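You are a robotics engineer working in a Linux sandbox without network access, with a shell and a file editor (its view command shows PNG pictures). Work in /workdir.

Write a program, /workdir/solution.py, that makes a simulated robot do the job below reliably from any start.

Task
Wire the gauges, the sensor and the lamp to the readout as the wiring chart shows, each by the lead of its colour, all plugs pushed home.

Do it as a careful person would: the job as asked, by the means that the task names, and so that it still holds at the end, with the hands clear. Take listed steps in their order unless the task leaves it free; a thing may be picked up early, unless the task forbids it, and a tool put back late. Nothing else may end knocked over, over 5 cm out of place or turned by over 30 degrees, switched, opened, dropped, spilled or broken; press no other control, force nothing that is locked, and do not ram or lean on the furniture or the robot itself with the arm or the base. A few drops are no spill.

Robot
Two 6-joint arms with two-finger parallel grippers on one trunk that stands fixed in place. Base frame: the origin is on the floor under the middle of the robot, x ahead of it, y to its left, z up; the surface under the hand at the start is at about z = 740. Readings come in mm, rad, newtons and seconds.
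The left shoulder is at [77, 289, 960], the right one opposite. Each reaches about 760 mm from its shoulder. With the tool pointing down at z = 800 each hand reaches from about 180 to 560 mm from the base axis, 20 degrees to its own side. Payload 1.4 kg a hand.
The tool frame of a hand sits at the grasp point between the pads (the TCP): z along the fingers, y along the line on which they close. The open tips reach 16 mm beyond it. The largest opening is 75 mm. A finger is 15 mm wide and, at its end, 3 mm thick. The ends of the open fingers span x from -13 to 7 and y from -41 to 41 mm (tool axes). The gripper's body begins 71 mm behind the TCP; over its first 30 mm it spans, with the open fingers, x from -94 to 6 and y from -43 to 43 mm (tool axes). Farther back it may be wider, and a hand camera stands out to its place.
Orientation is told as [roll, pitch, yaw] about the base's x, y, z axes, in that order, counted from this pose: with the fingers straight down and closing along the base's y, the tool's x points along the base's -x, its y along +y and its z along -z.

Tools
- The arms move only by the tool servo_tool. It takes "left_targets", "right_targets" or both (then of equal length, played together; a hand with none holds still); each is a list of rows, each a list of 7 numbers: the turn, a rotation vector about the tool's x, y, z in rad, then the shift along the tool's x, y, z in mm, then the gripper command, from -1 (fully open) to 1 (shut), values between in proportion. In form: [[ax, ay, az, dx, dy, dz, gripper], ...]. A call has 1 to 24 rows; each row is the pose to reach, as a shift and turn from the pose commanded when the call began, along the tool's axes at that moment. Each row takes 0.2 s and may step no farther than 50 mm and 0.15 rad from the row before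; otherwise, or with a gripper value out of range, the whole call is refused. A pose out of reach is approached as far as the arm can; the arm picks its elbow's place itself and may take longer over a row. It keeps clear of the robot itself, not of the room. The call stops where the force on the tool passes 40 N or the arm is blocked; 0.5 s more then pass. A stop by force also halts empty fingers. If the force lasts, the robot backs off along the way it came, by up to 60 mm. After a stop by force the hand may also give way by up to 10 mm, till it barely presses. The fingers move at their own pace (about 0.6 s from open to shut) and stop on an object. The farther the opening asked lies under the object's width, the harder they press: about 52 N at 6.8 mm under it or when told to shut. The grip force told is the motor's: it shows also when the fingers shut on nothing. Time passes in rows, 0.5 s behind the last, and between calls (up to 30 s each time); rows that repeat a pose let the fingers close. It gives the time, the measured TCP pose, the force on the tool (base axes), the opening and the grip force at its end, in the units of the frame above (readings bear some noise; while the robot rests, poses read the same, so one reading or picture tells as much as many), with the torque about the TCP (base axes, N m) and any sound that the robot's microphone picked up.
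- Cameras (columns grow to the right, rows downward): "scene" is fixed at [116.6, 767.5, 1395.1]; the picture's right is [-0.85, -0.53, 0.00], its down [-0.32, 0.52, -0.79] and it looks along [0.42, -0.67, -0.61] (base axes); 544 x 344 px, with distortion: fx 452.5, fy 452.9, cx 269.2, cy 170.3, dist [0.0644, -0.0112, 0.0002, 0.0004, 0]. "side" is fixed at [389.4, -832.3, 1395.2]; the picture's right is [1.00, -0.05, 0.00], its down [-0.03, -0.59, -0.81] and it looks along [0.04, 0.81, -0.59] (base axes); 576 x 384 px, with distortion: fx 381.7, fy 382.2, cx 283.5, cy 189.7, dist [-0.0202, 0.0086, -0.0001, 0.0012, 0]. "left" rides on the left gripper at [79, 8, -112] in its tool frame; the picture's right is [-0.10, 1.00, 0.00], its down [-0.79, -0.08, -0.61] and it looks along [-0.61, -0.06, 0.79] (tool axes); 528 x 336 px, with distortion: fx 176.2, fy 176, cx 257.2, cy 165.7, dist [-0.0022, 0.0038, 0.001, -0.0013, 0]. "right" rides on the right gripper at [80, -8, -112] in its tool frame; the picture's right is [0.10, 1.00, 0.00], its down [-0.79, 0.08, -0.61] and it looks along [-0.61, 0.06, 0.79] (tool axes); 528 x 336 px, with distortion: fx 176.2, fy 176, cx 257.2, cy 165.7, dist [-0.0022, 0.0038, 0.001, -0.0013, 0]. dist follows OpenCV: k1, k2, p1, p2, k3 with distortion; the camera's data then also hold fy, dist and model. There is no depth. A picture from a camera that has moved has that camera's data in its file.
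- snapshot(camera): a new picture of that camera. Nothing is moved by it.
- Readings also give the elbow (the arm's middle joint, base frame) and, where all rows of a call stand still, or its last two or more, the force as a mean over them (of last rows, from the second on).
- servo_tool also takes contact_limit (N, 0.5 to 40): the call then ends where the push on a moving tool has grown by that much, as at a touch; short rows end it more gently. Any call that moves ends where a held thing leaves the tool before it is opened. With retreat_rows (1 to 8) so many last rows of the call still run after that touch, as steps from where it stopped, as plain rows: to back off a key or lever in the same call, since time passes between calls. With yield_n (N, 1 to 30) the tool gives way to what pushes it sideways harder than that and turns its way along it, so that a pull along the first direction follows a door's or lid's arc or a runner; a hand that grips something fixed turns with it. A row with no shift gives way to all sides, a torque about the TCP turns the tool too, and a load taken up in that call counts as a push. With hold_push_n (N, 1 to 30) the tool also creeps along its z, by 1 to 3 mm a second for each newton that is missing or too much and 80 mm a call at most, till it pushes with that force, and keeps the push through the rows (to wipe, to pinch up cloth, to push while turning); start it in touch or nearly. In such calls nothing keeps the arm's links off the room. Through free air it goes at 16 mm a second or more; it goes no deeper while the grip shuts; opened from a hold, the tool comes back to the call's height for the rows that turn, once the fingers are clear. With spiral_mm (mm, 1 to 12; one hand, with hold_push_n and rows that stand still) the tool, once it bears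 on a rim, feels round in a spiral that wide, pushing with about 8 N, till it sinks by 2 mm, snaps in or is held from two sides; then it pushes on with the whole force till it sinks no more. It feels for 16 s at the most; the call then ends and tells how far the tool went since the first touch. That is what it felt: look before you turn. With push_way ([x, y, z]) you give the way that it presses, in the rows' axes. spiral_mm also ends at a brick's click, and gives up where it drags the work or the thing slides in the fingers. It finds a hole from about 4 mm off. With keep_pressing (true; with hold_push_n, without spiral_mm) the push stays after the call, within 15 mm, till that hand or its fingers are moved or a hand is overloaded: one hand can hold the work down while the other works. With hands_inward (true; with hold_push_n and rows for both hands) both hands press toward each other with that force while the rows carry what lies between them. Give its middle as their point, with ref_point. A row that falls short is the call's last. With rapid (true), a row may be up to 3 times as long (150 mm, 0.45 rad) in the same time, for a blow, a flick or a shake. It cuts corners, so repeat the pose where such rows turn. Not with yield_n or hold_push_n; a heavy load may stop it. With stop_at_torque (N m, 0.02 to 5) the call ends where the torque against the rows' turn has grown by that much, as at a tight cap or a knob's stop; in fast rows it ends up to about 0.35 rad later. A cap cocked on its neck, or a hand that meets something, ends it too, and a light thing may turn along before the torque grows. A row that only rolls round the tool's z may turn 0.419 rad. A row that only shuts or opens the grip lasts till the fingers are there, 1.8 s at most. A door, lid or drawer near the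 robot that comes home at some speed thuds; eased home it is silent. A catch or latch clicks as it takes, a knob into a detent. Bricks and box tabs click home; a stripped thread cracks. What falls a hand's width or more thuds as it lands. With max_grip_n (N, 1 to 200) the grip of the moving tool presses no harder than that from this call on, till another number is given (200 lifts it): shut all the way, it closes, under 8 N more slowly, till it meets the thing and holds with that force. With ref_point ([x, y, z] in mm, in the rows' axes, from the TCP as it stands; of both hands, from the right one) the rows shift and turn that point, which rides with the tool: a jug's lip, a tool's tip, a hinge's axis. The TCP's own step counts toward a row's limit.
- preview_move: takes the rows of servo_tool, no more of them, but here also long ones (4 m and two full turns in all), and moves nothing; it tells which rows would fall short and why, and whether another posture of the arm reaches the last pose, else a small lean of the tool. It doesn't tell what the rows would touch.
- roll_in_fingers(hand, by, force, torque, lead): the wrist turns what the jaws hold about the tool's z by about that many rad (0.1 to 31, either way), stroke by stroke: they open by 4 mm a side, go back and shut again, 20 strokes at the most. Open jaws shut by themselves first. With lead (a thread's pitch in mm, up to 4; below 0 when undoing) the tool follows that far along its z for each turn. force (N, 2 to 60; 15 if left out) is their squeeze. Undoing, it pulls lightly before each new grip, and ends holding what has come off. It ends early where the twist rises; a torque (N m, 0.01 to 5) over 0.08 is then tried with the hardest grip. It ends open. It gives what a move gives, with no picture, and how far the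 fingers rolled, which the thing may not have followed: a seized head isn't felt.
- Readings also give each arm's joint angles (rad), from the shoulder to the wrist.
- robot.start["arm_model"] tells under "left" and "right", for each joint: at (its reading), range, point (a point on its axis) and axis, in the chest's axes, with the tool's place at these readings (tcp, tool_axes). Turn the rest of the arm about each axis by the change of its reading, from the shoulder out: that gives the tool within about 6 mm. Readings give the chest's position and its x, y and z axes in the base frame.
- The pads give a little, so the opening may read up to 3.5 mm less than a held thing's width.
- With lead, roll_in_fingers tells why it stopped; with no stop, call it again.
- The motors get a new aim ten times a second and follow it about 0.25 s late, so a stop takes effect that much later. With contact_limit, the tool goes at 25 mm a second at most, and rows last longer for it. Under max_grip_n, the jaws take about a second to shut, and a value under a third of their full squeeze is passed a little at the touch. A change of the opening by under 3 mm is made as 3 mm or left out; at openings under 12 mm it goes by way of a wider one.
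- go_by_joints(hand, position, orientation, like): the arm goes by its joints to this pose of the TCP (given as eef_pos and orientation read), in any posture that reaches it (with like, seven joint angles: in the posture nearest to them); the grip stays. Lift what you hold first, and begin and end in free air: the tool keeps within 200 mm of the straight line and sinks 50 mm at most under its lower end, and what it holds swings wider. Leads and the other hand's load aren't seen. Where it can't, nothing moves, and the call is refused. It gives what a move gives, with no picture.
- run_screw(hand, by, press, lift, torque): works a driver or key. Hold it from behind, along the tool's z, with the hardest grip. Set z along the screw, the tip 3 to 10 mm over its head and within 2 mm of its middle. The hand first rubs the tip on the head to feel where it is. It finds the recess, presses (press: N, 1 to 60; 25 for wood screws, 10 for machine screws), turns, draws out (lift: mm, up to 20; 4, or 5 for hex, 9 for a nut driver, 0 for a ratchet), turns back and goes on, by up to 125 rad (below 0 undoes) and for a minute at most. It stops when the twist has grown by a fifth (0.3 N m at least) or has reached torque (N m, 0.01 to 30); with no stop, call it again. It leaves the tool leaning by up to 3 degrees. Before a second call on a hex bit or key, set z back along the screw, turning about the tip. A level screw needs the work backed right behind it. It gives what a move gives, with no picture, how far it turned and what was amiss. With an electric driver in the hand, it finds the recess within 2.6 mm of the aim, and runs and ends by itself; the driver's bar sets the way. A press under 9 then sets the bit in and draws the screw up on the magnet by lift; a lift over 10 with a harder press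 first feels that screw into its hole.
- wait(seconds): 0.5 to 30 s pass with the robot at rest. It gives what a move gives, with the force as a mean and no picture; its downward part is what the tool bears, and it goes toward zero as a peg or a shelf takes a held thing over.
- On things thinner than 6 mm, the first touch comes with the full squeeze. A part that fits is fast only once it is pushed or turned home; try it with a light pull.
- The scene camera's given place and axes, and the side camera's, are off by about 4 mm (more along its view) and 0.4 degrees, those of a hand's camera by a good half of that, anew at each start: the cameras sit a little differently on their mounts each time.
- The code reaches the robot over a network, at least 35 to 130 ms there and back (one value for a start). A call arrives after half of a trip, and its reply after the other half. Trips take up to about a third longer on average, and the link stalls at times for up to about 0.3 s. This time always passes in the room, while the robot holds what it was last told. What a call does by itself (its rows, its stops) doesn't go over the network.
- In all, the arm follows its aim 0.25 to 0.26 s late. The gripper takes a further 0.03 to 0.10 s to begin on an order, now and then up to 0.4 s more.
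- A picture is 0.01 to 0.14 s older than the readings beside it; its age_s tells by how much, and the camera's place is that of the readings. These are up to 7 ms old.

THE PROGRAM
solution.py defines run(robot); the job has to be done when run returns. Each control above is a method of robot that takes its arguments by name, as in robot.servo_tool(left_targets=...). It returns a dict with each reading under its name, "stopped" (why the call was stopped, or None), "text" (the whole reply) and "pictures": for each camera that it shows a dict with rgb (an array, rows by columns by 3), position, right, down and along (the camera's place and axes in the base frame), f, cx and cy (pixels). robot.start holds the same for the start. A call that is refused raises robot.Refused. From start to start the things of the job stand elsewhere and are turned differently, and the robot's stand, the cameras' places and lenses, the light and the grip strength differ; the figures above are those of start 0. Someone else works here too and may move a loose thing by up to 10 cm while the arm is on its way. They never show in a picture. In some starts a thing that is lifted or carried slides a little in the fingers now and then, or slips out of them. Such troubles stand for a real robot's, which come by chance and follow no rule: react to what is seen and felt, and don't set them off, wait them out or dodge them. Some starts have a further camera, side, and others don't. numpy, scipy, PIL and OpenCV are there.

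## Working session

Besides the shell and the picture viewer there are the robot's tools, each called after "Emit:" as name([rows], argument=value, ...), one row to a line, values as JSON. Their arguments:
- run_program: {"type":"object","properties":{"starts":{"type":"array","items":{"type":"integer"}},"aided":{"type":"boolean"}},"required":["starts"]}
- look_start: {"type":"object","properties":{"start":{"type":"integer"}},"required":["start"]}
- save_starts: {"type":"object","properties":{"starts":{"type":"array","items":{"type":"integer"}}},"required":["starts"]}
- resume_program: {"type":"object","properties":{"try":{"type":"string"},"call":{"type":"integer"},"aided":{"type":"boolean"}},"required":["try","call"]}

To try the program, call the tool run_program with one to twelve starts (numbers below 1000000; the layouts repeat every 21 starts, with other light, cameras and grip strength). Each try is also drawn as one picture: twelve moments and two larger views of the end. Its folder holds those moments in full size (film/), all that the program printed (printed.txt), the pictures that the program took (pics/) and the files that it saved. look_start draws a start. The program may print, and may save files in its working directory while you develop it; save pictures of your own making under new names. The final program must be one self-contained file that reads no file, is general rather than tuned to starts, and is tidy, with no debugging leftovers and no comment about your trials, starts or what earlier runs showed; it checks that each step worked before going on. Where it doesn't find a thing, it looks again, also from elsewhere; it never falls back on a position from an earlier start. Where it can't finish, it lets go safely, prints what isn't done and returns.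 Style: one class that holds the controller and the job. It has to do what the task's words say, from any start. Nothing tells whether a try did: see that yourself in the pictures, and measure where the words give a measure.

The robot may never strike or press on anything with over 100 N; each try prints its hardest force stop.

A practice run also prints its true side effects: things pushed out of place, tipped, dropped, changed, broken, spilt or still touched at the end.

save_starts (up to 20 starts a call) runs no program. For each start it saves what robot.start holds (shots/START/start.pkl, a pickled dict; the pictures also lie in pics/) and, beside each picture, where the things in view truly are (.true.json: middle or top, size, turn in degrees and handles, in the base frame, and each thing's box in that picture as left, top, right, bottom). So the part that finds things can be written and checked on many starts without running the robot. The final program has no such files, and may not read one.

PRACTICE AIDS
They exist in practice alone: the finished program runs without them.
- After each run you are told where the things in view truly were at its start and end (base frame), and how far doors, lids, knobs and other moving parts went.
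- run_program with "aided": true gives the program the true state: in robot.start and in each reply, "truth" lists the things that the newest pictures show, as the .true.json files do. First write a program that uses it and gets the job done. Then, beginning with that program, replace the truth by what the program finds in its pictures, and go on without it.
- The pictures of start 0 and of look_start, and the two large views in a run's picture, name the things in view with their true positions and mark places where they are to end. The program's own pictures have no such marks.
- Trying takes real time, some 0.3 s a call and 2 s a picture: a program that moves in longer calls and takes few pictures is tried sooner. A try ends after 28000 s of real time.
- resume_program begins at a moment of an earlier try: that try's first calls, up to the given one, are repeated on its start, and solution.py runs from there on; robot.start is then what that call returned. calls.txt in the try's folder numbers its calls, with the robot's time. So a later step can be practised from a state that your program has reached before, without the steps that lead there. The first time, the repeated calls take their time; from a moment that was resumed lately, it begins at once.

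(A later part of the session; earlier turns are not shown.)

```bash
cd /workdir; ls; wc -l src/*; cat src/00_head*
```

```text
Cs.pkl
O.pkl
__pycache__
ba.py
build.sh
cam.py
dev.py
e.py
e36.py
e37.py
e38.py
ed1.py
fitrig.py
handfit.py
harness.py
heldset.pkl
kin.py
lay.py
lg.py
lg.sh
lg2.py
lg3.py
m0.txt
m1.txt
maps.py
mock.py
o1.txt
o2.txt
pics
replay.py
rig.pkl
runs
sheet.py
shots
show.py
solution.py
src
src_025
src_027
src_029
src_030
src_031
src_033
src_035
src_036
src_037
start0
stub.py
t1.py
t10.py
t11.py
t12.py
t13.py
t14.py
t15.py
t16.py
t17.py
t18.py
t19.py
t2.py
t20.py
t21.py
t22.py
t23.py
t24.py
t3.py
t30.py
t31.py
t32.py
t33.py
t34.py
t35.py
t36.py
t37.py
t38.py
t39.py
t4.py
t40.py
t41.py
t42.py
t43.py
t44.py
t45.py
t46.py
t47.py
t48.py
t49.py
t5.py
t50.py
t51.py
t52.py
t53.py
t54.py
t55.py
t56.py
t57.py
t58.py
t59.py
t6.py
t60.py
t61.py
t62.py
t63.py
t64.py
t65.py
t66.py
t67.py
t7.out
t7.py
t8.py
t9.py
util.py
v
vps.pkl
wiring.py
  360 src/00_head.py
  284 src/10_vision.py
  287 src/20_plugs.py
  847 src/30_job.py
    4 src/40_run.py
 1782 total
"""Wire the gauges, the sensor and the lamp to the readout.

All planning is done in the bench frame: its origin is on the table under the middle of the
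readout, x points at the instruments and z up.  Lengths are in mm, poses are 4 x 4 matrices.
A plug's frame sits in the middle of its body, with z along the pin and y across the fingers.
"""
from contextlib import suppress
from dataclasses import dataclass, replace
import itertools
from itertools import islice, product

import cv2
import numpy as np
from scipy.spatial.transform import Rotation

HANDS = ("left", "right")
SIDE = {"left": 1, "right": -1}
JOINTS = [0, 1, 3, 4, 5, 6]                     # the readings carry one dummy joint
STIFFNESS = np.array([330e3, 400e3, 300e3, 16e3, 15e3, 15e3])      # N mm / rad
FLEX = 0.11                                     # the links bend by this share of what the joints give
TABLE_HEIGHT = 740.0
FULL_OPENING = 75.0

# Housings as x0, x1, y0, y1, height.
HOUSINGS = {
    "readout": (-52, 52, -110, 110, 41),
    "height gauge": (165, 275, 155, 255, 64),
    "micrometer": (165, 255, 15, 125, 64),
    "ring gauge": (165, 255, -95, -15, 64),
    "sensor": (165, 235, -180, -120, 64),
    "lamp": (165, 235, -265, -205, 64),
}
HOUSING_ROUNDING = 3.0
DISPLAY = (-42, -14, -22, 98)
# What stands on the housings, and the room that the chart takes.
FITTINGS = ((205, 268, 175, 235, 200), (205, 245, -15, 118, 112), (200, 252, -82, -28, 86),
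            (202, 226, -176, -124, 110), (190, 236, -258, -212, 184))
CHART_ROOM = (310, 600, -215, 345, 330)
TABLE = (-105, 595, -600, 600)
SHELF = (-200, 162, -440, 440, 800, 875)        # the robot's own, in the base frame

DEVICE_SOCKETS = {name: (165, (box[2] + box[3]) / 2, 34)
                  for name, box in HOUSINGS.items() if name != "readout"}
READOUT_SOCKETS = {name: (30, y, 41)
                   for name, y in zip(("1", "2", "3", "TRIG", "OUT"), (80, 40, 0, -40, -80))}
SOCKETS = {**DEVICE_SOCKETS, **READOUT_SOCKETS}
WIDE_SOCKETS = ("sensor", "lamp", "TRIG", "OUT")

# The wiring chart, in an order that leaves each hand room beside the plugs that are already in.
WIRING = {"left": (("red", "micrometer", "3"), ("yellow", "height gauge", "2")),
          "right": (("black", "sensor", "TRIG"), ("blue", "ring gauge", "1"), ("orange", "lamp", "OUT"))}

HUES = {"red": 2, "orange": 24.5, "yellow": 48, "blue": 221, "green": 135}
PIN_LENGTH = {"yellow": 14, "red": 14, "blue": 14, "black": 10, "orange": 10}
PLUG_HALF = np.array([8.0, 8.0, 16.0])
PLUG_ROUNDING = 3.0
PLUG_WIDTHS = (12.5, 22)                        # between the fingers, flat or on edge
FLAT_WIDTH = 16.8
SLEEVE_RADIUS = 5.0
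FINGERTIPS = np.array([(5.5, 0, 16), (-6, 0, 16)])      # the corners of the fingers' ends
GRIP_POINT = np.array([-3.0, 0.0, 9.0])         # the middle of the pads' hold on a plug
LEAD_RADIUS = 2.5
HOVER = 65
ROOM_TO_PLUG = 2
THINNEST = 1.5                                  # fingers closer than this hold nothing
PUSHES = (10, 14, 18, 22, 26, 30)
ROCKING = np.radians(3)
REGRIP_ROLL = np.radians(22)
BESIDE = (0, 9)
LEAD_SPAN = 280
CRANE_HEIGHT = 400                              # from here a lead hangs free of the table,
OVERHANG = 80                                   # with its far end this much behind the held plug
ARCHES = (80, 170)                              # how far aside and how high a wired lead may stand
ATTEMPTS = 24                                   # for one lead
SEARCH = ((0, 0), (3, 0), (-3, 0), (1.5, 2.6), (-1.5, -2.6), (-1.5, 2.6), (1.5, -2.6), (6, 0), (-6, 0))
GRASP_OPENING = 30
RELEASE_OPENING = 25
# Ways to take a lying plug, as the tool's tilt and its turn from the pin's heading.
FOR_DEVICE = [(40, 0), (35, 0)]
FOR_READOUT = [(47, 0), (44, 0)]
FROM_BEHIND = [(tilt, 0) for tilt in (25, 15, 5)]
FROM_AHEAD = [(tilt, 180) for tilt in (15, 30, 0, 40, -15)]
ASKEW = [(tilt, yaw) for yaw in (25, -25, 45, -45) for tilt in (20, 35, 45)]
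CABLE_WAYS = [(tilt, side * yaw) for yaws, tilts in (((0, 180), (20, 30, 8)), ((25, 155), (20, 30)),
                                                     ((0, 180, 25, 155, 45, 135, 62, 118), (44,)))
              for yaw in yaws for side in (1, -1)[:1 + bool(yaw % 180)] for tilt in tilts]
# Where the left hand looks over the table from: x, y, z, heading, tilt.
VIEWPOINTS = ((50, 290, 160, 0, 0), (90, 290, 160, -50, 5), (-30, 370, 110, 0, 5), (200, 370, 150, -10, 10),
              (30, 130, 170, 50, 0), (90, 450, 110, -50, 5))
CHECKPOINTS = ((30, 110, 210, 0, 15), VIEWPOINTS[0])
REGISTER_TRIES = 5
MAP_STEP = 2.5
MAP_SHAPE = (481, 281)
# Stretches of an open finger's outline as its camera sees it.
FINGER_EDGES = np.array([[(-21.2, 37.5, -3.7), (-7.5, 37.5, 12.9)],
                         [(-5, 37.5, 15.3), (3, 37.5, 16)], [(5, 41.2, 14), (5, 44.9, -6)]])


class Trouble(Exception):
    """A step did not work out; the job may try it again, knowing of these plugs on the table."""

    def __init__(self, message, plugs=()):
        super().__init__(message)
        self.plugs = list(plugs)


# ---------------------------------------------------------------- geometry

def pose(rotation=np.eye(3), position=(0, 0, 0)):
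    result = np.eye(4)
    result[:3, :3], result[:3, 3] = rotation, position
    return result


def shift(x, y=None, z=None):
    return pose(position=x if y is None else (x, y, z))


def turn(vector):
    return pose(cv2.Rodrigues(np.asarray(vector, float))[0])


def screw(twist):
    """The pose for a shift (mm) and a rotation vector (rad), given as six numbers."""
    return shift(twist[:3]) @ turn(twist[3:])


def twist_of(frame):
    return np.r_[frame[:3, 3], cv2.Rodrigues(frame[:3, :3])[0].ravel()]


def inverse(frame):
    return pose(frame[:3, :3].T, -frame[:3, :3].T @ frame[:3, 3])


def carry(frame, points):
    return np.asarray(points, float) @ frame[:3, :3].T + frame[:3, 3]


def unit(vectors):
    return vectors / (np.linalg.norm(vectors, axis=-1, keepdims=True) + 1e-12)


def nearest_rotation(matrix):
    u, _, vt = np.linalg.svd(np.asarray(matrix, float))
    return u @ vt


def tool_pose(position, heading=0.0, tilt=0.0):
    """Fingers down, then leaning forward by tilt, the whole turned to heading (degrees)."""
    return (shift(position) @ turn([0, 0, np.radians(heading)])
            @ turn([0, np.radians(180 - tilt), 0]))


def lying_plug(x, y, heading):
    return tool_pose((x, y, PLUG_HALF[0]), heading, 90)


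def heading_of(frame):
    return np.degrees(np.arctan2(-frame[0, 1], frame[1, 1]))


def unrolled(plug):
    """The plug turned about its pin till its sides are upright."""
    return tool_pose(plug[:3, 3], bearing(plug[:2, 2]), np.degrees(np.arccos(-plug[2, 2])))


def roll_of(plug):
    """How far (degrees, 45 at the most) a plug is turned about its pin from lying flat."""
    return (bearing((inverse(unrolled(plug)) @ plug)[:2, 0]) + 45) % 90 - 45


def bearing(way):
    return np.degrees(np.arctan2(way[1], way[0]))


def wrap(degrees):
    return (degrees + 180) % 360 - 180


def sizes(millimetres, degrees):
    """Six numbers to scale a twist by, from one or three lengths and one or three angles."""
    return np.r_[np.ones(3) * millimetres, np.radians(np.ones(3) * degrees)]


def nudge(frame, twist):
    """The frame shifted, and turned about its own origin, in the outer axes."""
    return pose(turn(twist[3:])[:3, :3] @ frame[:3, :3], frame[:3, 3] + twist[:3])


def difference(frame, other):
    """The nudge that takes `other` to `frame`."""
    return np.r_[frame[:3, 3] - other[:3, 3], twist_of(frame @ inverse(other))[3:]]


def between(start, end, millimetres, radians):
    """Poses on the straight way to `end`, no farther apart than this."""
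    way = difference(end, start)
    count = int(max(np.linalg.norm(way[:3]) / millimetres, np.linalg.norm(way[3:]) / radians)) + 1
    return [nudge(start, way * k / count) for k in range(1, count + 1)]


def apart(frame, other):
    return np.linalg.norm(frame[:2, 3] - other[:2, 3])


def pin_angle(held):
    """How far (degrees) a held plug's pin is turned from the fingers toward the camera."""
    return np.degrees(np.arctan2(held[0, 2], held[2, 2]))


def opening_for(way):
    """The fingers need more room round what lies askew between them."""
    return min(GRASP_OPENING + 0.35 * abs(wrap(2 * way[1])), FULL_OPENING)


def pin_tip(colour):
    return shift(0, 0, PLUG_HALF[2] + PIN_LENGTH[colour])


def squared(held):
    """A plug's pose in the tool frame once the fingers have centred and aligned it."""
    return shift(held[0, 3], 0, held[2, 3]) @ turn([0, np.radians(pin_angle(held)), 0])


def box_limits(boxes, floor=0):
    """Lower and upper corners of boxes that stand on the table, or at this height."""
    boxes = np.array(list(boxes), float)
    return np.c_[boxes[:, [0, 2]], np.full(len(boxes), floor)], boxes[:, [1, 3, 4]]


def box_distance(points, low, high):
    """From each point to the nearest box; below zero inside one."""
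    gap = np.maximum(low - points[..., None, :], points[..., None, :] - high)
    return (np.linalg.norm(np.maximum(gap, 0), axis=-1) + np.minimum(gap.max(-1), 0)).min(-1)


def hidden(points, eye, low, high):
    """Which points lie behind or inside one of the boxes, seen from the eye."""
    way = (eye - points)[..., None, :] + 1e-9
    a, b = (low - points[..., None, :]) / way, (high - points[..., None, :]) / way
    enter, leave = np.minimum(a, b).max(-1), np.maximum(a, b).min(-1)
    return ((leave > np.maximum(enter, 0)) & (enter < 1)).any(-1)


def box_outline(centre, half, rounding, eye, spacing):
    """Points and directions on the edges that the eye sees of a rounded box.

    The third result tells which of them are on its silhouette.
    """
    points, ways, outer = [], [], []
    for axis in range(3):
        a, b = (axis + 1) % 3, (axis + 2) % 3
        reach = half[axis] - rounding - 0.5
        steps = np.linspace(-reach, reach, max(3, int(2 * reach / spacing)))
        for sign_a, sign_b in ((1, 1), (1, -1), (-1, 1), (-1, -1)):
            out = np.zeros(3)
            out[a], out[b] = sign_a, sign_b
            core = centre + out * (half - rounding)
            facing = (eye - core) * out
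            seen = int(facing[a] > rounding) + int(facing[b] > rounding)
            if not seen:
                continue
            way = np.eye(3)[axis]
            normal = unit(out if seen == 2 else np.cross(way, eye - core))
            normal = normal * np.sign(normal @ out)
            points += [core + rounding * normal + s * way for s in steps]
            ways += [way] * len(steps)
            outer += [seen == 1] * len(steps)
    return np.array(points), np.array(ways), np.array(outer)


def hand_spheres(opening):
    """Spheres (x, y, z, radius) that wrap the gripper and its camera, in the tool frame."""
    gap = opening / 2
    finger = [(2, 1.5, 13, 3.5), (-4, 1.5, 13, 3.5), (1, 3, 2, 6), (-12, 3, 1, 6), (-3, 6, -16, 10),
              (-23, 5, -16, 9), (-8, 10, -42, 15), (-42, 9, -38, 13), (-66, 8, -50, 10),
              (-87, 6, -58, 8)]
    fingers = [(x, side * (gap + y), z, r) for x, y, z, r in finger for side in (1, -1)]
    body = [(x, y, -76, 16) for x in (-10, -44, -78) for y in (-30, 0, 30)]
    body += [(-44, 0, z, 33) for z in (-105, -140, -175)]
    camera = [(x, 0, -120, 8) for x in (5, 25, 45, 62)] + [(86, 0, -120, 21)]
    return np.array(fingers + body + camera, float)


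def hand_hulls(opening):
    """The corners of the two fingers and of their rail, in the tool frame."""
    finger = np.array([(7, 0, 16), (7, 4, 16), (-7, 0, 16), (-7, 4, 16), (6, 0, -62), (6, 28, -55),
                       (6, 28, -86), (-90, 0, -58), (-90, 22, -58)]) + (0, opening / 2, 0)
    return finger, finger * (1, -1, 1), np.array(list(product((6, -90), (46, -46), (-57, -100))))


@dataclass
class Chain:
    """An arm's joints, as axes in space at the angles `rest`."""

    rest: np.ndarray
    limits: np.ndarray
    points: np.ndarray
    axes: np.ndarray
    tool: np.ndarray

    @classmethod
    def of(cls, model, chest):
        rest, limits, points, axes = (np.array(model[key], float)[JOINTS]
                                      for key in ("at", "range", "point", "axis"))
        tool = pose(nearest_rotation(np.transpose(model["tool_axes"])), model["tcp"])
        return cls(rest, limits, carry(chest, points), unit(axes) @ chest[:3, :3].T, chest @ tool)

    def links(self, angles):
        """The tool's pose, and each joint's point and axis."""
        frame, points, axes = np.eye(4), [], []
        for point, axis, angle in zip(self.points, self.axes, angles - self.rest):
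            points.append(frame[:3, :3] @ point + frame[:3, 3])
            axes.append(frame[:3, :3] @ axis)
            rotation = cv2.Rodrigues(axis * angle)[0]
            frame = frame @ pose(rotation, point - rotation @ point)
        return frame @ self.tool, np.array(points), np.array(axes)

    def jacobian(self, angles):
        tool, points, axes = self.links(angles)
        return tool, np.vstack([np.cross(axes, tool[:3, 3] - points).T, axes.T])

    def solve(self, goal, seed=None):
        """Joint angles for a tool pose, or None if the arm cannot take it."""
        if seed is None:
            offset = goal[:3, 3] - self.points[0]
            azimuth = np.arctan2(offset[1], offset[0])
            roll = (np.radians(heading_of(goal)) - azimuth + np.pi) % (2 * np.pi) - np.pi
            seed = np.array([azimuth * self.axes[0, 2], 0.7, 1.5, 0.5, np.pi / 2,
                             -np.clip(roll, -1.6, 1.6) * self.axes[0, 2]])
        weights = np.array([1, 1, 1, 200, 200, 200.0])
        angles = seed
        for _ in range(25):
            tool, jacobian = self.jacobian(angles)
            error = weights * difference(goal, tool)
            if np.abs(error).max() < 0.05:
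                return angles
            jacobian = jacobian * weights[:, None]
            step = np.linalg.solve(jacobian.T @ jacobian + 25 * np.eye(6), jacobian.T @ error)
            angles = np.clip(angles + step * min(1, 0.5 / np.abs(step).max()), *self.limits.T)
        return None

    def slack(self, angles):
        """How far (degrees) the nearest joint is from its stop."""
        return np.degrees(np.minimum(angles - self.limits[:, 0], self.limits[:, 1] - angles).min())

    def spheres(self, angles, opening):
        """Spheres round the hand, the wrist's motor and the forearm."""
        tool, points, axes = self.links(angles)
        hand = hand_spheres(opening)
        hand[:, :3] = carry(tool, hand[:, :3])
        out = axes[4] * np.sign(axes[4] @ (points[4] - points[5]))
        rim = np.array([np.cos(a) * axes[3] + np.sin(a) * np.cross(out, axes[3]) for a in np.arange(8) * np.pi / 4])
        motor = [(*(points[4] + 20 * out), 32)] + [(*(points[4] + 42 * out + 21 * way), 11) for way in rim]
        arm = [(*(points[3] + points[4]) / 2, 38)]
        arm += [(*(points[3] + s * (points[2] - points[3])), 42) for s in np.linspace(0, 1, 6)]
        return np.vstack([hand, motor, arm])
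```

```bash
cd /workdir; sed -n 1,420p src/30_job*
```

```text
# ---------------------------------------------------------------- the robot and its job

class Wiring:
    """The controller and the job.

    The arms' readings are some millimetres and degrees off.  Every picture of the bench from a
    hand's camera gives a fix on that error, and all goals are true poses in the bench frame.
    """

    def __init__(self, robot):
        self.robot, self.reading = robot, robot.start
        start, pictures = robot.start, robot.start["pictures"]
        self.fixed_cameras = [name for name in pictures if name not in HANDS]
        self.to_bench = inverse(locate_bench([View.of(pictures[c]) for c in self.fixed_cameras]))
        chest = self.to_bench @ pose(np.transpose(start["chest axes"]), start["chest position"])
        self.chain = {hand: Chain.of(start["arm_model"][hand], chest) for hand in HANDS}
        self.aim = {hand: self.read(hand) for hand in HANDS}
        self.opening = dict.fromkeys(HANDS, FULL_OPENING)
        self.fixes = {hand: [] for hand in HANDS}
        self.error_model = dict.fromkeys(HANDS)
        self.mounting = {hand: find_mounting([self.in_tool_frame(hand, pictures[hand])])
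                         for hand in HANDS}
        self.held = dict.fromkeys(HANDS)        # the plug's pose in the tool frame
        self.seated = {}                        # socket: colour
        self.maps = {colour: np.zeros(MAP_SHAPE, np.float32) for colour in PIN_LENGTH}
        self.charted = np.zeros(MAP_SHAPE, bool)
        self.colour = None                      # of the lead in work
        self.target = None                      # the socket in work
        self.tether = None                      # where that lead leaves its seated plug
        self.loose = []                         # its plugs that lie on the table
        self.rests = []                         # where they have been laid before
        self.leeway = 0                         # how far from home a plug may seem to be
        self.heard = set()

    # ------------------------------------------------------------ where the hands are

    def read(self, hand):
        rotation = Rotation.from_euler("xyz", self.reading[f"{hand}_orientation"]).as_matrix()
        return self.to_bench @ pose(rotation * (-1, 1, -1), self.reading[f"{hand}_eef_pos"])

    def note(self, reply):
        self.reading = reply
        self.heard.update(sound for sound in ("snap", "pop") if sound in reply["text"].partition("heard")[2])

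    def angles(self, hand):
        return np.array(self.reading[f"{hand}_joint angles"])[JOINTS]

    def width(self, hand):
        return self.reading[f"{hand}_gripper_width"]

    def error_causes(self, hand, angles):
        """How offsets of the joints, the tool and the bench move the tool, each scaled to its size."""
        tool, jacobian = self.chain[hand].jacobian(angles)
        bench = np.eye(6)
        bench[:3, 3:] = np.cross(np.eye(3), tool[:3, 3]).T
        return np.hstack([jacobian * np.radians([0.5, 0.5, 0.7, 2, 2, 2]),
                          np.kron(np.eye(2), tool[:3, :3]) * sizes(3, 1.5),
                          bench * sizes((10, 10, 2), (0.2, 0.2, 1.5))])

    @staticmethod
    def error_link(first, second):
        """The covariance between the errors in two postures, each given as (angles, causes)."""
        distance = np.sum((first[0] - second[0]) ** 2)
        local = np.exp(-distance / 0.8) + 0.2 * np.exp(-distance / 0.03)
        return first[1] @ second[1].T + local * spread(1.5, 0.5)

    def add_fix(self, hand, error, covariance):
        angles, fixes = self.angles(hand), self.fixes[hand]
        for fix in fixes:
            fix[2] += spread(0.4, 0.1) * np.exp(-np.sum((fix[0][0] - angles) ** 2))
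        fixes.append([(angles, self.error_causes(hand, angles)), error, covariance])
        del fixes[:-50]
        links = np.block([[self.error_link(a[0], b[0]) + a[2] * (a is b) for b in fixes]
                          for a in fixes])
        self.error_model[hand] = np.linalg.inv(links)

    def error(self, hand, angles):
        """The nudge from the read pose to the true one in a posture, and its covariance."""
        posture, fixes = (angles, self.error_causes(hand, angles)), self.fixes[hand]
        covariance = self.error_link(posture, posture)
        if not fixes:
            return np.zeros(6), covariance
        links = np.hstack([self.error_link(posture, fix[0]) for fix in fixes])
        gain = links @ self.error_model[hand]
        return gain @ np.concatenate([fix[1] for fix in fixes]), covariance - gain @ links.T

    def where(self, hand):
        return nudge(self.read(hand), self.error(hand, self.angles(hand))[0])

    def posture_for(self, hand, goal):
        """The pose to be read and the joint angles that truly put the tool at the goal, or None."""
        chain = self.chain[hand]
        angles = chain.solve(goal)
        for _ in range(2):
            if angles is None:
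                return None
            read = nudge(goal, -self.error(hand, angles)[0])
            angles = chain.solve(read, angles)
        return None if angles is None else (read, angles)

    def reach(self, hand, goal):
        posture = self.posture_for(hand, goal)
        if posture is None:
            raise Trouble(f"the {hand} hand cannot reach its goal")
        return posture

    def spheres(self, hand):
        spheres = self.chain[hand].spheres(self.angles(hand), self.width(hand))
        spheres[:, :3] = carry(self.where(hand) @ inverse(self.read(hand)), spheres[:, :3])
        return spheres

    # ------------------------------------------------------------ looking

    def in_tool_frame(self, hand, picture):
        return View.of(picture).moved(inverse(self.read(hand)) @ self.to_bench)

    def look(self, hand):
        """A view from the hand's camera at rest, set right by the bench wherever that shows."""
        for _ in range(5):
            before = self.read(hand)
            self.note(self.robot.wait(seconds=0.5))
            if np.linalg.norm(difference(self.read(hand), before)[:3]) < 2:
                break
        self.aim[hand] = self.read(hand)
        return self.place(hand, self.robot.snapshot(camera=hand)["pictures"][hand])

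    def place(self, hand, picture):
        tool = self.where(hand)
        view = self.in_tool_frame(hand, picture).moved(tool @ shift(self.mounting[hand]))
        for other in HANDS:
            view.block(self.spheres(other))
        for corners in hand_hulls(self.width(hand)):
            view.cover(carry(tool, corners))
        if self.held[hand] is not None:
            view.block([(*carry(tool @ self.held[hand], (0, 0, z)), 13) for z in (-30, -15, 0, 15)])
        doubt = self.error(hand, self.angles(hand))[1] + spread(1.5, 0.5)
        correction, covariance, backing = register(view, tool[:3, 3], doubt)
        if backing >= 15:
            self.add_fix(hand, difference(correction @ tool, self.read(hand)), 2 * covariance)
            view = view.moved(self.where(hand) @ inverse(tool))
        return view

    def look_at_table(self, hand):
        """A view that leaves out the plugs that are in."""
        view = self.look(hand)
        view.block([(*carry(socket_frame(name), (0, 0, z)), 11) for name in self.seated for z in (-9, -23)])
        return view

    def tour(self, hand, viewpoints):
        """Go to each of these viewpoints that has room, and pause there."""
        for x, y, z, heading, tilt in viewpoints:
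            goal = tool_pose((x, SIDE[hand] * y, z), SIDE[hand] * heading, tilt)
            if self.room(hand, [goal], GRASP_OPENING) > 5:
                self.opening[hand] = GRASP_OPENING
                self.travel(hand, goal)
                yield

    # ------------------------------------------------------------ moving

    def servo(self, hand, poses, pressing=False, **options):
        """Play poses, as they are to be read; tells whether all were played.

        In free air the poses count from where the tool is, so its lag does not add up.
        """
        for first in range(0, len(poses), 24):
            rows = [twist_of(inverse(self.aim[hand]) @ goal)[[3, 4, 5, 0, 1, 2]].tolist()
                    + [1 - 2 * self.opening[hand] / FULL_OPENING] for goal in poses[first:first + 24]]
            try:
                self.note(self.robot.servo_tool(**{f"{hand}_targets": rows}, **options))
            except self.robot.Refused as refusal:
                raise Trouble(f"a move was refused ({refusal})") from refusal
            short = self.reading["stopped"] or "out of reach" in self.reading["text"]
            self.aim[hand] = self.read(hand) if short else poses[first + len(rows) - 1]
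            if self.held[hand] is not None and self.width(hand) < THINNEST:
                self.held[hand] = None
                raise Trouble(f"the {self.colour} lead has slipped out")
            if self.reading["stopped"]:
                return False
        if not pressing:
            self.aim[hand] = self.read(hand)
        return True

    def glide(self, hand, *goals, step=20, **options):
        """Move straight through true poses."""
        poses = [self.aim[hand]]
        for goal in goals:
            poses += between(poses[-1], self.reach(hand, goal)[0], step, 0.1)
        return self.servo(hand, poses[1:], **options)

    def grip(self, hand, opening, force=200):
        self.opening[hand] = opening
        self.servo(hand, [self.aim[hand]] * 2, pressing=True, max_grip_n=force)

    def obstacles(self):
        boxes = [*HOUSINGS.values(), *FITTINGS, CHART_ROOM]
        for name, (length, half) in product(self.seated, ((32, 8), (46, 3))):
            x, y, z = SOCKETS[name]
            boxes.append((x - length, x, y - half, y + half, z + half) if name in DEVICE_SOCKETS
                         else (x - half, x + half, y - half, y + half, z + length))
        low, high = box_limits(boxes)
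        shelf = carry(self.to_bench, np.reshape(SHELF, (3, 2)).T)
        return np.vstack([low, shelf[0]]), np.vstack([high, shelf[1]])

    def clearance(self, hand, angles, opening, held=None):
        """How far the arm in this posture, with what it holds, keeps off everything that stands."""
        chain = self.chain[hand]
        read = chain.links(angles)[0]
        tool = nudge(read, self.error(hand, angles)[0])
        spheres = chain.spheres(angles, opening)
        spheres[:, :3] = carry(tool @ inverse(read), spheres[:, :3])
        over_table = (spheres[:, 2] - spheres[:, 3])[spheres[:, 3] > 7].min()
        if held is not None:
            plug = carry(tool @ held, [(0, 0, -9), (0, 0, 9), (0, 0, 26)])
            spheres = np.vstack([spheres, np.c_[plug, (9, 9, 3)]])
        return min(over_table, (box_distance(spheres[:, :3], *self.obstacles()) - spheres[:, 3]).min())

    def room(self, hand, goals, opening):
        """The least clearance (mm) or joint slack (degrees) at these poses; -1 if out of reach."""
        least = np.inf
        for goal in goals:
            posture = self.posture_for(hand, goal)
            if posture is None:
                return -1
            least = min(least, self.chain[hand].slack(posture[1]),
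                        self.clearance(hand, posture[1], opening))
            if least < 0:
                break
        return least

    def spare_lead(self, tool, held):
        """How much farther the tool could take a held lead from its seated end."""
        if self.tether is None:
            return np.inf
        tail = tool[:3, 3] - 40 * (tool @ held)[:3, 2]
        return LEAD_SPAN - np.linalg.norm(held[:3, 3]) - np.linalg.norm(tail - self.tether)

    def raised(self, hand, tool, height, back):
        """A pose lifted to this height and drawn back, within the span of a lead that is plugged in."""
        way = back * unit(self.chain[hand].points[0, :2] - tool[:2, 3])
        tool = shift(*way, max(0, height - tool[2, 3])) @ tool
        if self.held[hand] is None or self.tether is None:
            return tool
        lack = np.clip(15 - self.spare_lead(tool, self.held[hand]), 0, 50)
        return shift(*1.5 * lack * unit(self.tether[:2] - tool[:2, 3]), 0) @ tool

    def travel(self, hand, goal, via=()):
        """Rise, swing over by way of the poses `via`, and come down to the goal."""
        chain, here, held = self.chain[hand], self.where(hand), self.held[hand]
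        opening = self.opening[hand] if held is None else 16
        y0, y1 = sorted((here[1, 3], goal[1, 3]))
        crossing = any(y0 - ARCHES[0] < SOCKETS[name][1] < y1 + ARCHES[0]
                       for name, colour in self.seated.items() if held is None or colour != self.colour)
        low = ARCHES[1] if crossing and apart(here, goal) > 70 else 100
        best = (-np.inf, None, None)
        detour = [shift(0, SIDE[hand] * 110, 0) @ nudge(here, difference([*via, goal][0], here) / 2)]
        for height, back, first in ((low, 0, []), (low + 60, 0, []), (low, 40, []), (low + 60, 60, []),
                                    (low - 30, 0, []), (low, 0, detour), (low + 40, 0, detour),
                                    (70, 30, []), (240, 0, []), (250, 130, [])):
            raised = [self.raised(hand, p, height, back) for p in (here, *first, *via, goal)]
            stops = [self.posture_for(hand, p) for p in (*raised, goal)]
            if any(stops[k] is None for k in (0, -2, -1)):
                continue
            over = [stops[0][1]]
            for _, angles in filter(None, stops[1:-1]):
                over += list(np.linspace(over[-1], angles,
                                         2 + int(np.abs(angles - over[-1]).max() / 0.1)))[1:]
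            ends = [chain.solve(p, stop[1])
                    for stop, end in ((stops[0], self.read(hand)), (stops[-2], stops[-1][0]))
                    for p in between(stop[0], end, 20, 1)[:-1]]
            if any(angles is None for angles in ends):
                continue
            way = [chain.links(angles)[0] for angles in over]
            room = min([self.clearance(hand, angles, opening, held) - 15 for angles in over]
                       + [chain.slack(angles) - 4 for angles in over[1:]]
                       + [4 * self.clearance(hand, angles, opening) for angles in ends])
            if held is not None and self.tether is not None:
                spare = [self.spare_lead(p, held) for p in (self.read(hand), stops[-1][0], *way)]
                room = min(room, min(spare) - min(0, min(spare[:2]) - 15))
            if room > best[0]:
                best = (room, way, stops)
            if room > 0:
                break
        room, way, stops = best
        if room < -12:
            raise Trouble(f"the {hand} hand finds no free way")
        poses = [self.aim[hand]]
        for waypoint in (stops[0][0], *way[1:-1], stops[-2][0], stops[-1][0]):
            poses += between(poses[-1], waypoint, 35, 0.14)
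        if not self.servo(hand, poses[1:]) or apart(self.read(hand), poses[-1]) > 30:
            raise Trouble(f"the {hand} hand was stopped on its way")

    def crane_pose(self, hand, place):
        """A pose high over a place on the table, or as near to that as the arm has room."""
        outward = unit(place - self.chain[hand].points[0, :2])
        for back, tilt in product(sorted(range(-90, 211, 30), key=abs), (50, 70, 30)):
            goal = tool_pose((*(place - back * outward), CRANE_HEIGHT), bearing(outward), tilt)
            if self.room(hand, [goal, shift(0, 0, -90) @ goal], 16) > 16:
                return goal
        raise Trouble(f"the {hand} hand has no room to lift the {self.colour} lead")

    def plan_landing(self, hand, place):
        """Where to set a lead's far end down, for it to lie free once the held end is at the place."""
        gaps, side, costs = self.gaps(1), SIDE[hand], {}
        for x, out in product(range(70, 151, 20), range(150, 331, 20)):
            y = side * min(side * place[1] + out, 500)
            trail = np.array([(x - 10, y - side * drag, 0) for drag in range(20, 111, 15)])
            costs[x, y] = (np.maximum(0, 35 - at_places(gaps, trail)).mean()
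                           + np.maximum(0, 85 - off_housings(trail)).mean()
                           + 0.1 * abs(abs(y - place[1]) - 275) + 0.1 * abs(x - 90))
        return np.array(min(costs, key=costs.get))

    def hoist(self, hand, place):
        """Lift a loose lead clear of everything and let its far end down, on the way to the place."""
        landing = self.plan_landing(hand, place)
        pin = (self.crane_pose(hand, landing) @ self.held[hand])[:2, 2]
        top = self.crane_pose(hand, landing + OVERHANG * pin)
        self.travel(hand, top, [self.crane_pose(hand, self.where(hand)[:2, 3])])
        self.note(self.robot.wait(seconds=0.5))
        self.glide(hand, shift(0, 0, -90) @ top, step=25)

    def bear(self, hand, goals, point, force):
        """Command true poses, and as much more as the soft arm gives to a push at the point.

        Poses on the way that are out of reach are left out.
        """
        chain, poses = self.chain[hand], [self.aim[hand]]
        for goal in [goal for goal in goals[:-1] if self.posture_for(hand, goal)] + goals[-1:]:
            angles = self.reach(hand, goal)[1]
            torques = chain.jacobian(angles)[1].T @ np.r_[force, np.cross(point - goal[:3, 3], force)]
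            poses += between(poses[-1], chain.links(angles + (1 + FLEX) * torques / STIFFNESS)[0], 20, 0.1)
        return self.servo(hand, poses[1:], pressing=True)

    # ------------------------------------------------------------ finding the leads

    def chart_table(self, view):
        """Enter what the view shows of the table into the maps of the leads."""
        grid, pixels, seen = table_map(view, LEAD_RADIUS, MAP_STEP)
        seen &= np.linalg.norm(grid - view.eye, axis=-1) < 3.2 * view.eye[2]
        self.charted |= seen
        for colour in PIN_LENGTH:
            marks = sample(likeness(view.rgb, colour).astype(np.float32), pixels) * seen
            if colour == "black":
                marks *= long_marks(marks > 0.3, 50 / MAP_STEP)
            self.maps[colour][seen] = marks[seen]

    def gaps(self, wary):
        """A map of the distance to the other leads and, if wary, to what has not been seen."""
        others = np.max([marks for colour, marks in self.maps.items() if colour != self.colour], 0)
        free = (others < 0.35) & (self.charted | (not wary))
        return MAP_STEP * np.minimum(cv2.distanceTransform(np.uint8(free), cv2.DIST_L2, 3), 99)

    def survey(self, hand, first):
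        """Look over the hand's side of the table for loose plugs, pausing after each look.

        Of two sightings of one plug, the nearer counts.
        """
        sightings = [(0, plug) for plug in self.loose]
        for _ in self.tour(hand, np.roll(VIEWPOINTS, -first, 0)):
            view = self.look_at_table(hand)
            self.chart_table(view)
            sightings += [(np.linalg.norm(plug[:3, 3] - view.eye), plug)
                          for _, plug in find_plugs(view, self.colour)]
            self.loose = [plug for distance, plug in sightings
                          if not any(d < distance and apart(plug, other) < 22 for d, other in sightings)]
            yield

    # ------------------------------------------------------------ taking a plug

    @staticmethod
    def grasp_pose(plug, tilt, yaw):
        """The tool's pose on a lying plug; with no yaw, the camera is on the side of the lead."""
        dip = max(0, -np.degrees(np.arcsin(plug[2, 2])) * np.cos(np.radians(yaw)))
        tool = tool_pose((0, 0, 0), heading_of(plug) + yaw, tilt - dip)
        x, y, z = carry(plug, (0, 0, -6))
        depth = np.interp(tilt, (25, 35), (4, 6)) + carry(tool, FINGERTIPS)[:, 2].min()
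        return shift(*(x, y) - carry(tool, GRIP_POINT)[:2], z - depth) @ tool

    def plan_grasp(self, hand, plug, ways, margin=3):
        """The first of these ways that has room, or None."""
        for way in ways:
            tool = self.grasp_pose(plug, *way)
            outward = shift(*2 * margin * unit(tool[:2, 3] - self.chain[hand].points[0, :2]), 0)
            if (self.room(hand, [shift(0, 0, z) @ tool for z in (0, 45, 90)], opening_for(way)) > margin
                    and self.posture_for(hand, outward @ tool)):
                return way
        return None

    def close_in(self, hand, plug, way):
        """Come down on a lying plug, looking again on the way; gives its pose and the tool's."""
        self.travel(hand, shift(0, 0, HOVER) @ self.grasp_pose(plug, *way))
        view = self.look_at_table(hand)
        found = [other for _, other in find_plugs(view, self.colour, plug[:2, 3], 30)
                 if other[:3, 2] @ plug[:3, 2] > 0.8]
        if not found:
            raise Trouble(f"the {self.colour} plug is not where it was",
                          [other for score, other in find_plugs(view, self.colour, plug[:2, 3], 130)
                           if score > 0.75])
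        guesses = plug_guesses(view, min(found, key=lambda other: apart(plug, other)),
                               self.error(hand, self.angles(hand))[1][2, 2])
        for height in (30, 17, 0, None):
            for k, (plug, doubt, score) in enumerate(guesses):
                plug, doubt, share = fit_plug(view, self.colour, plug, doubt + spread(0.6, 1))
                guesses[k] = (plug, doubt, score + share)
            plug = max(guesses, key=lambda guess: guess[2])[0]
            if height is None:
                return plug, tool
            tool = self.grasp_pose(unrolled(plug), *way)
            if self.room(hand, [tool], self.opening[hand]) < -0.9:
                raise Trouble(f"there is no room round the {self.colour} plug", [unrolled(plug)])
            self.glide(hand, shift(0, 0, height) @ tool, step=10)
            view = self.look(hand)

    def pick(self, hand, plug, way):
        """Lift a lying plug; tells whether it is held deep and flat.

        A plug that stands on edge is taken again with the hand rolled about it, and a cable that
        lies close by is let out by gripping higher.
        """
        self.opening[hand] = opening = opening_for(way)
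        plug, tool = self.close_in(hand, plug, way)
```

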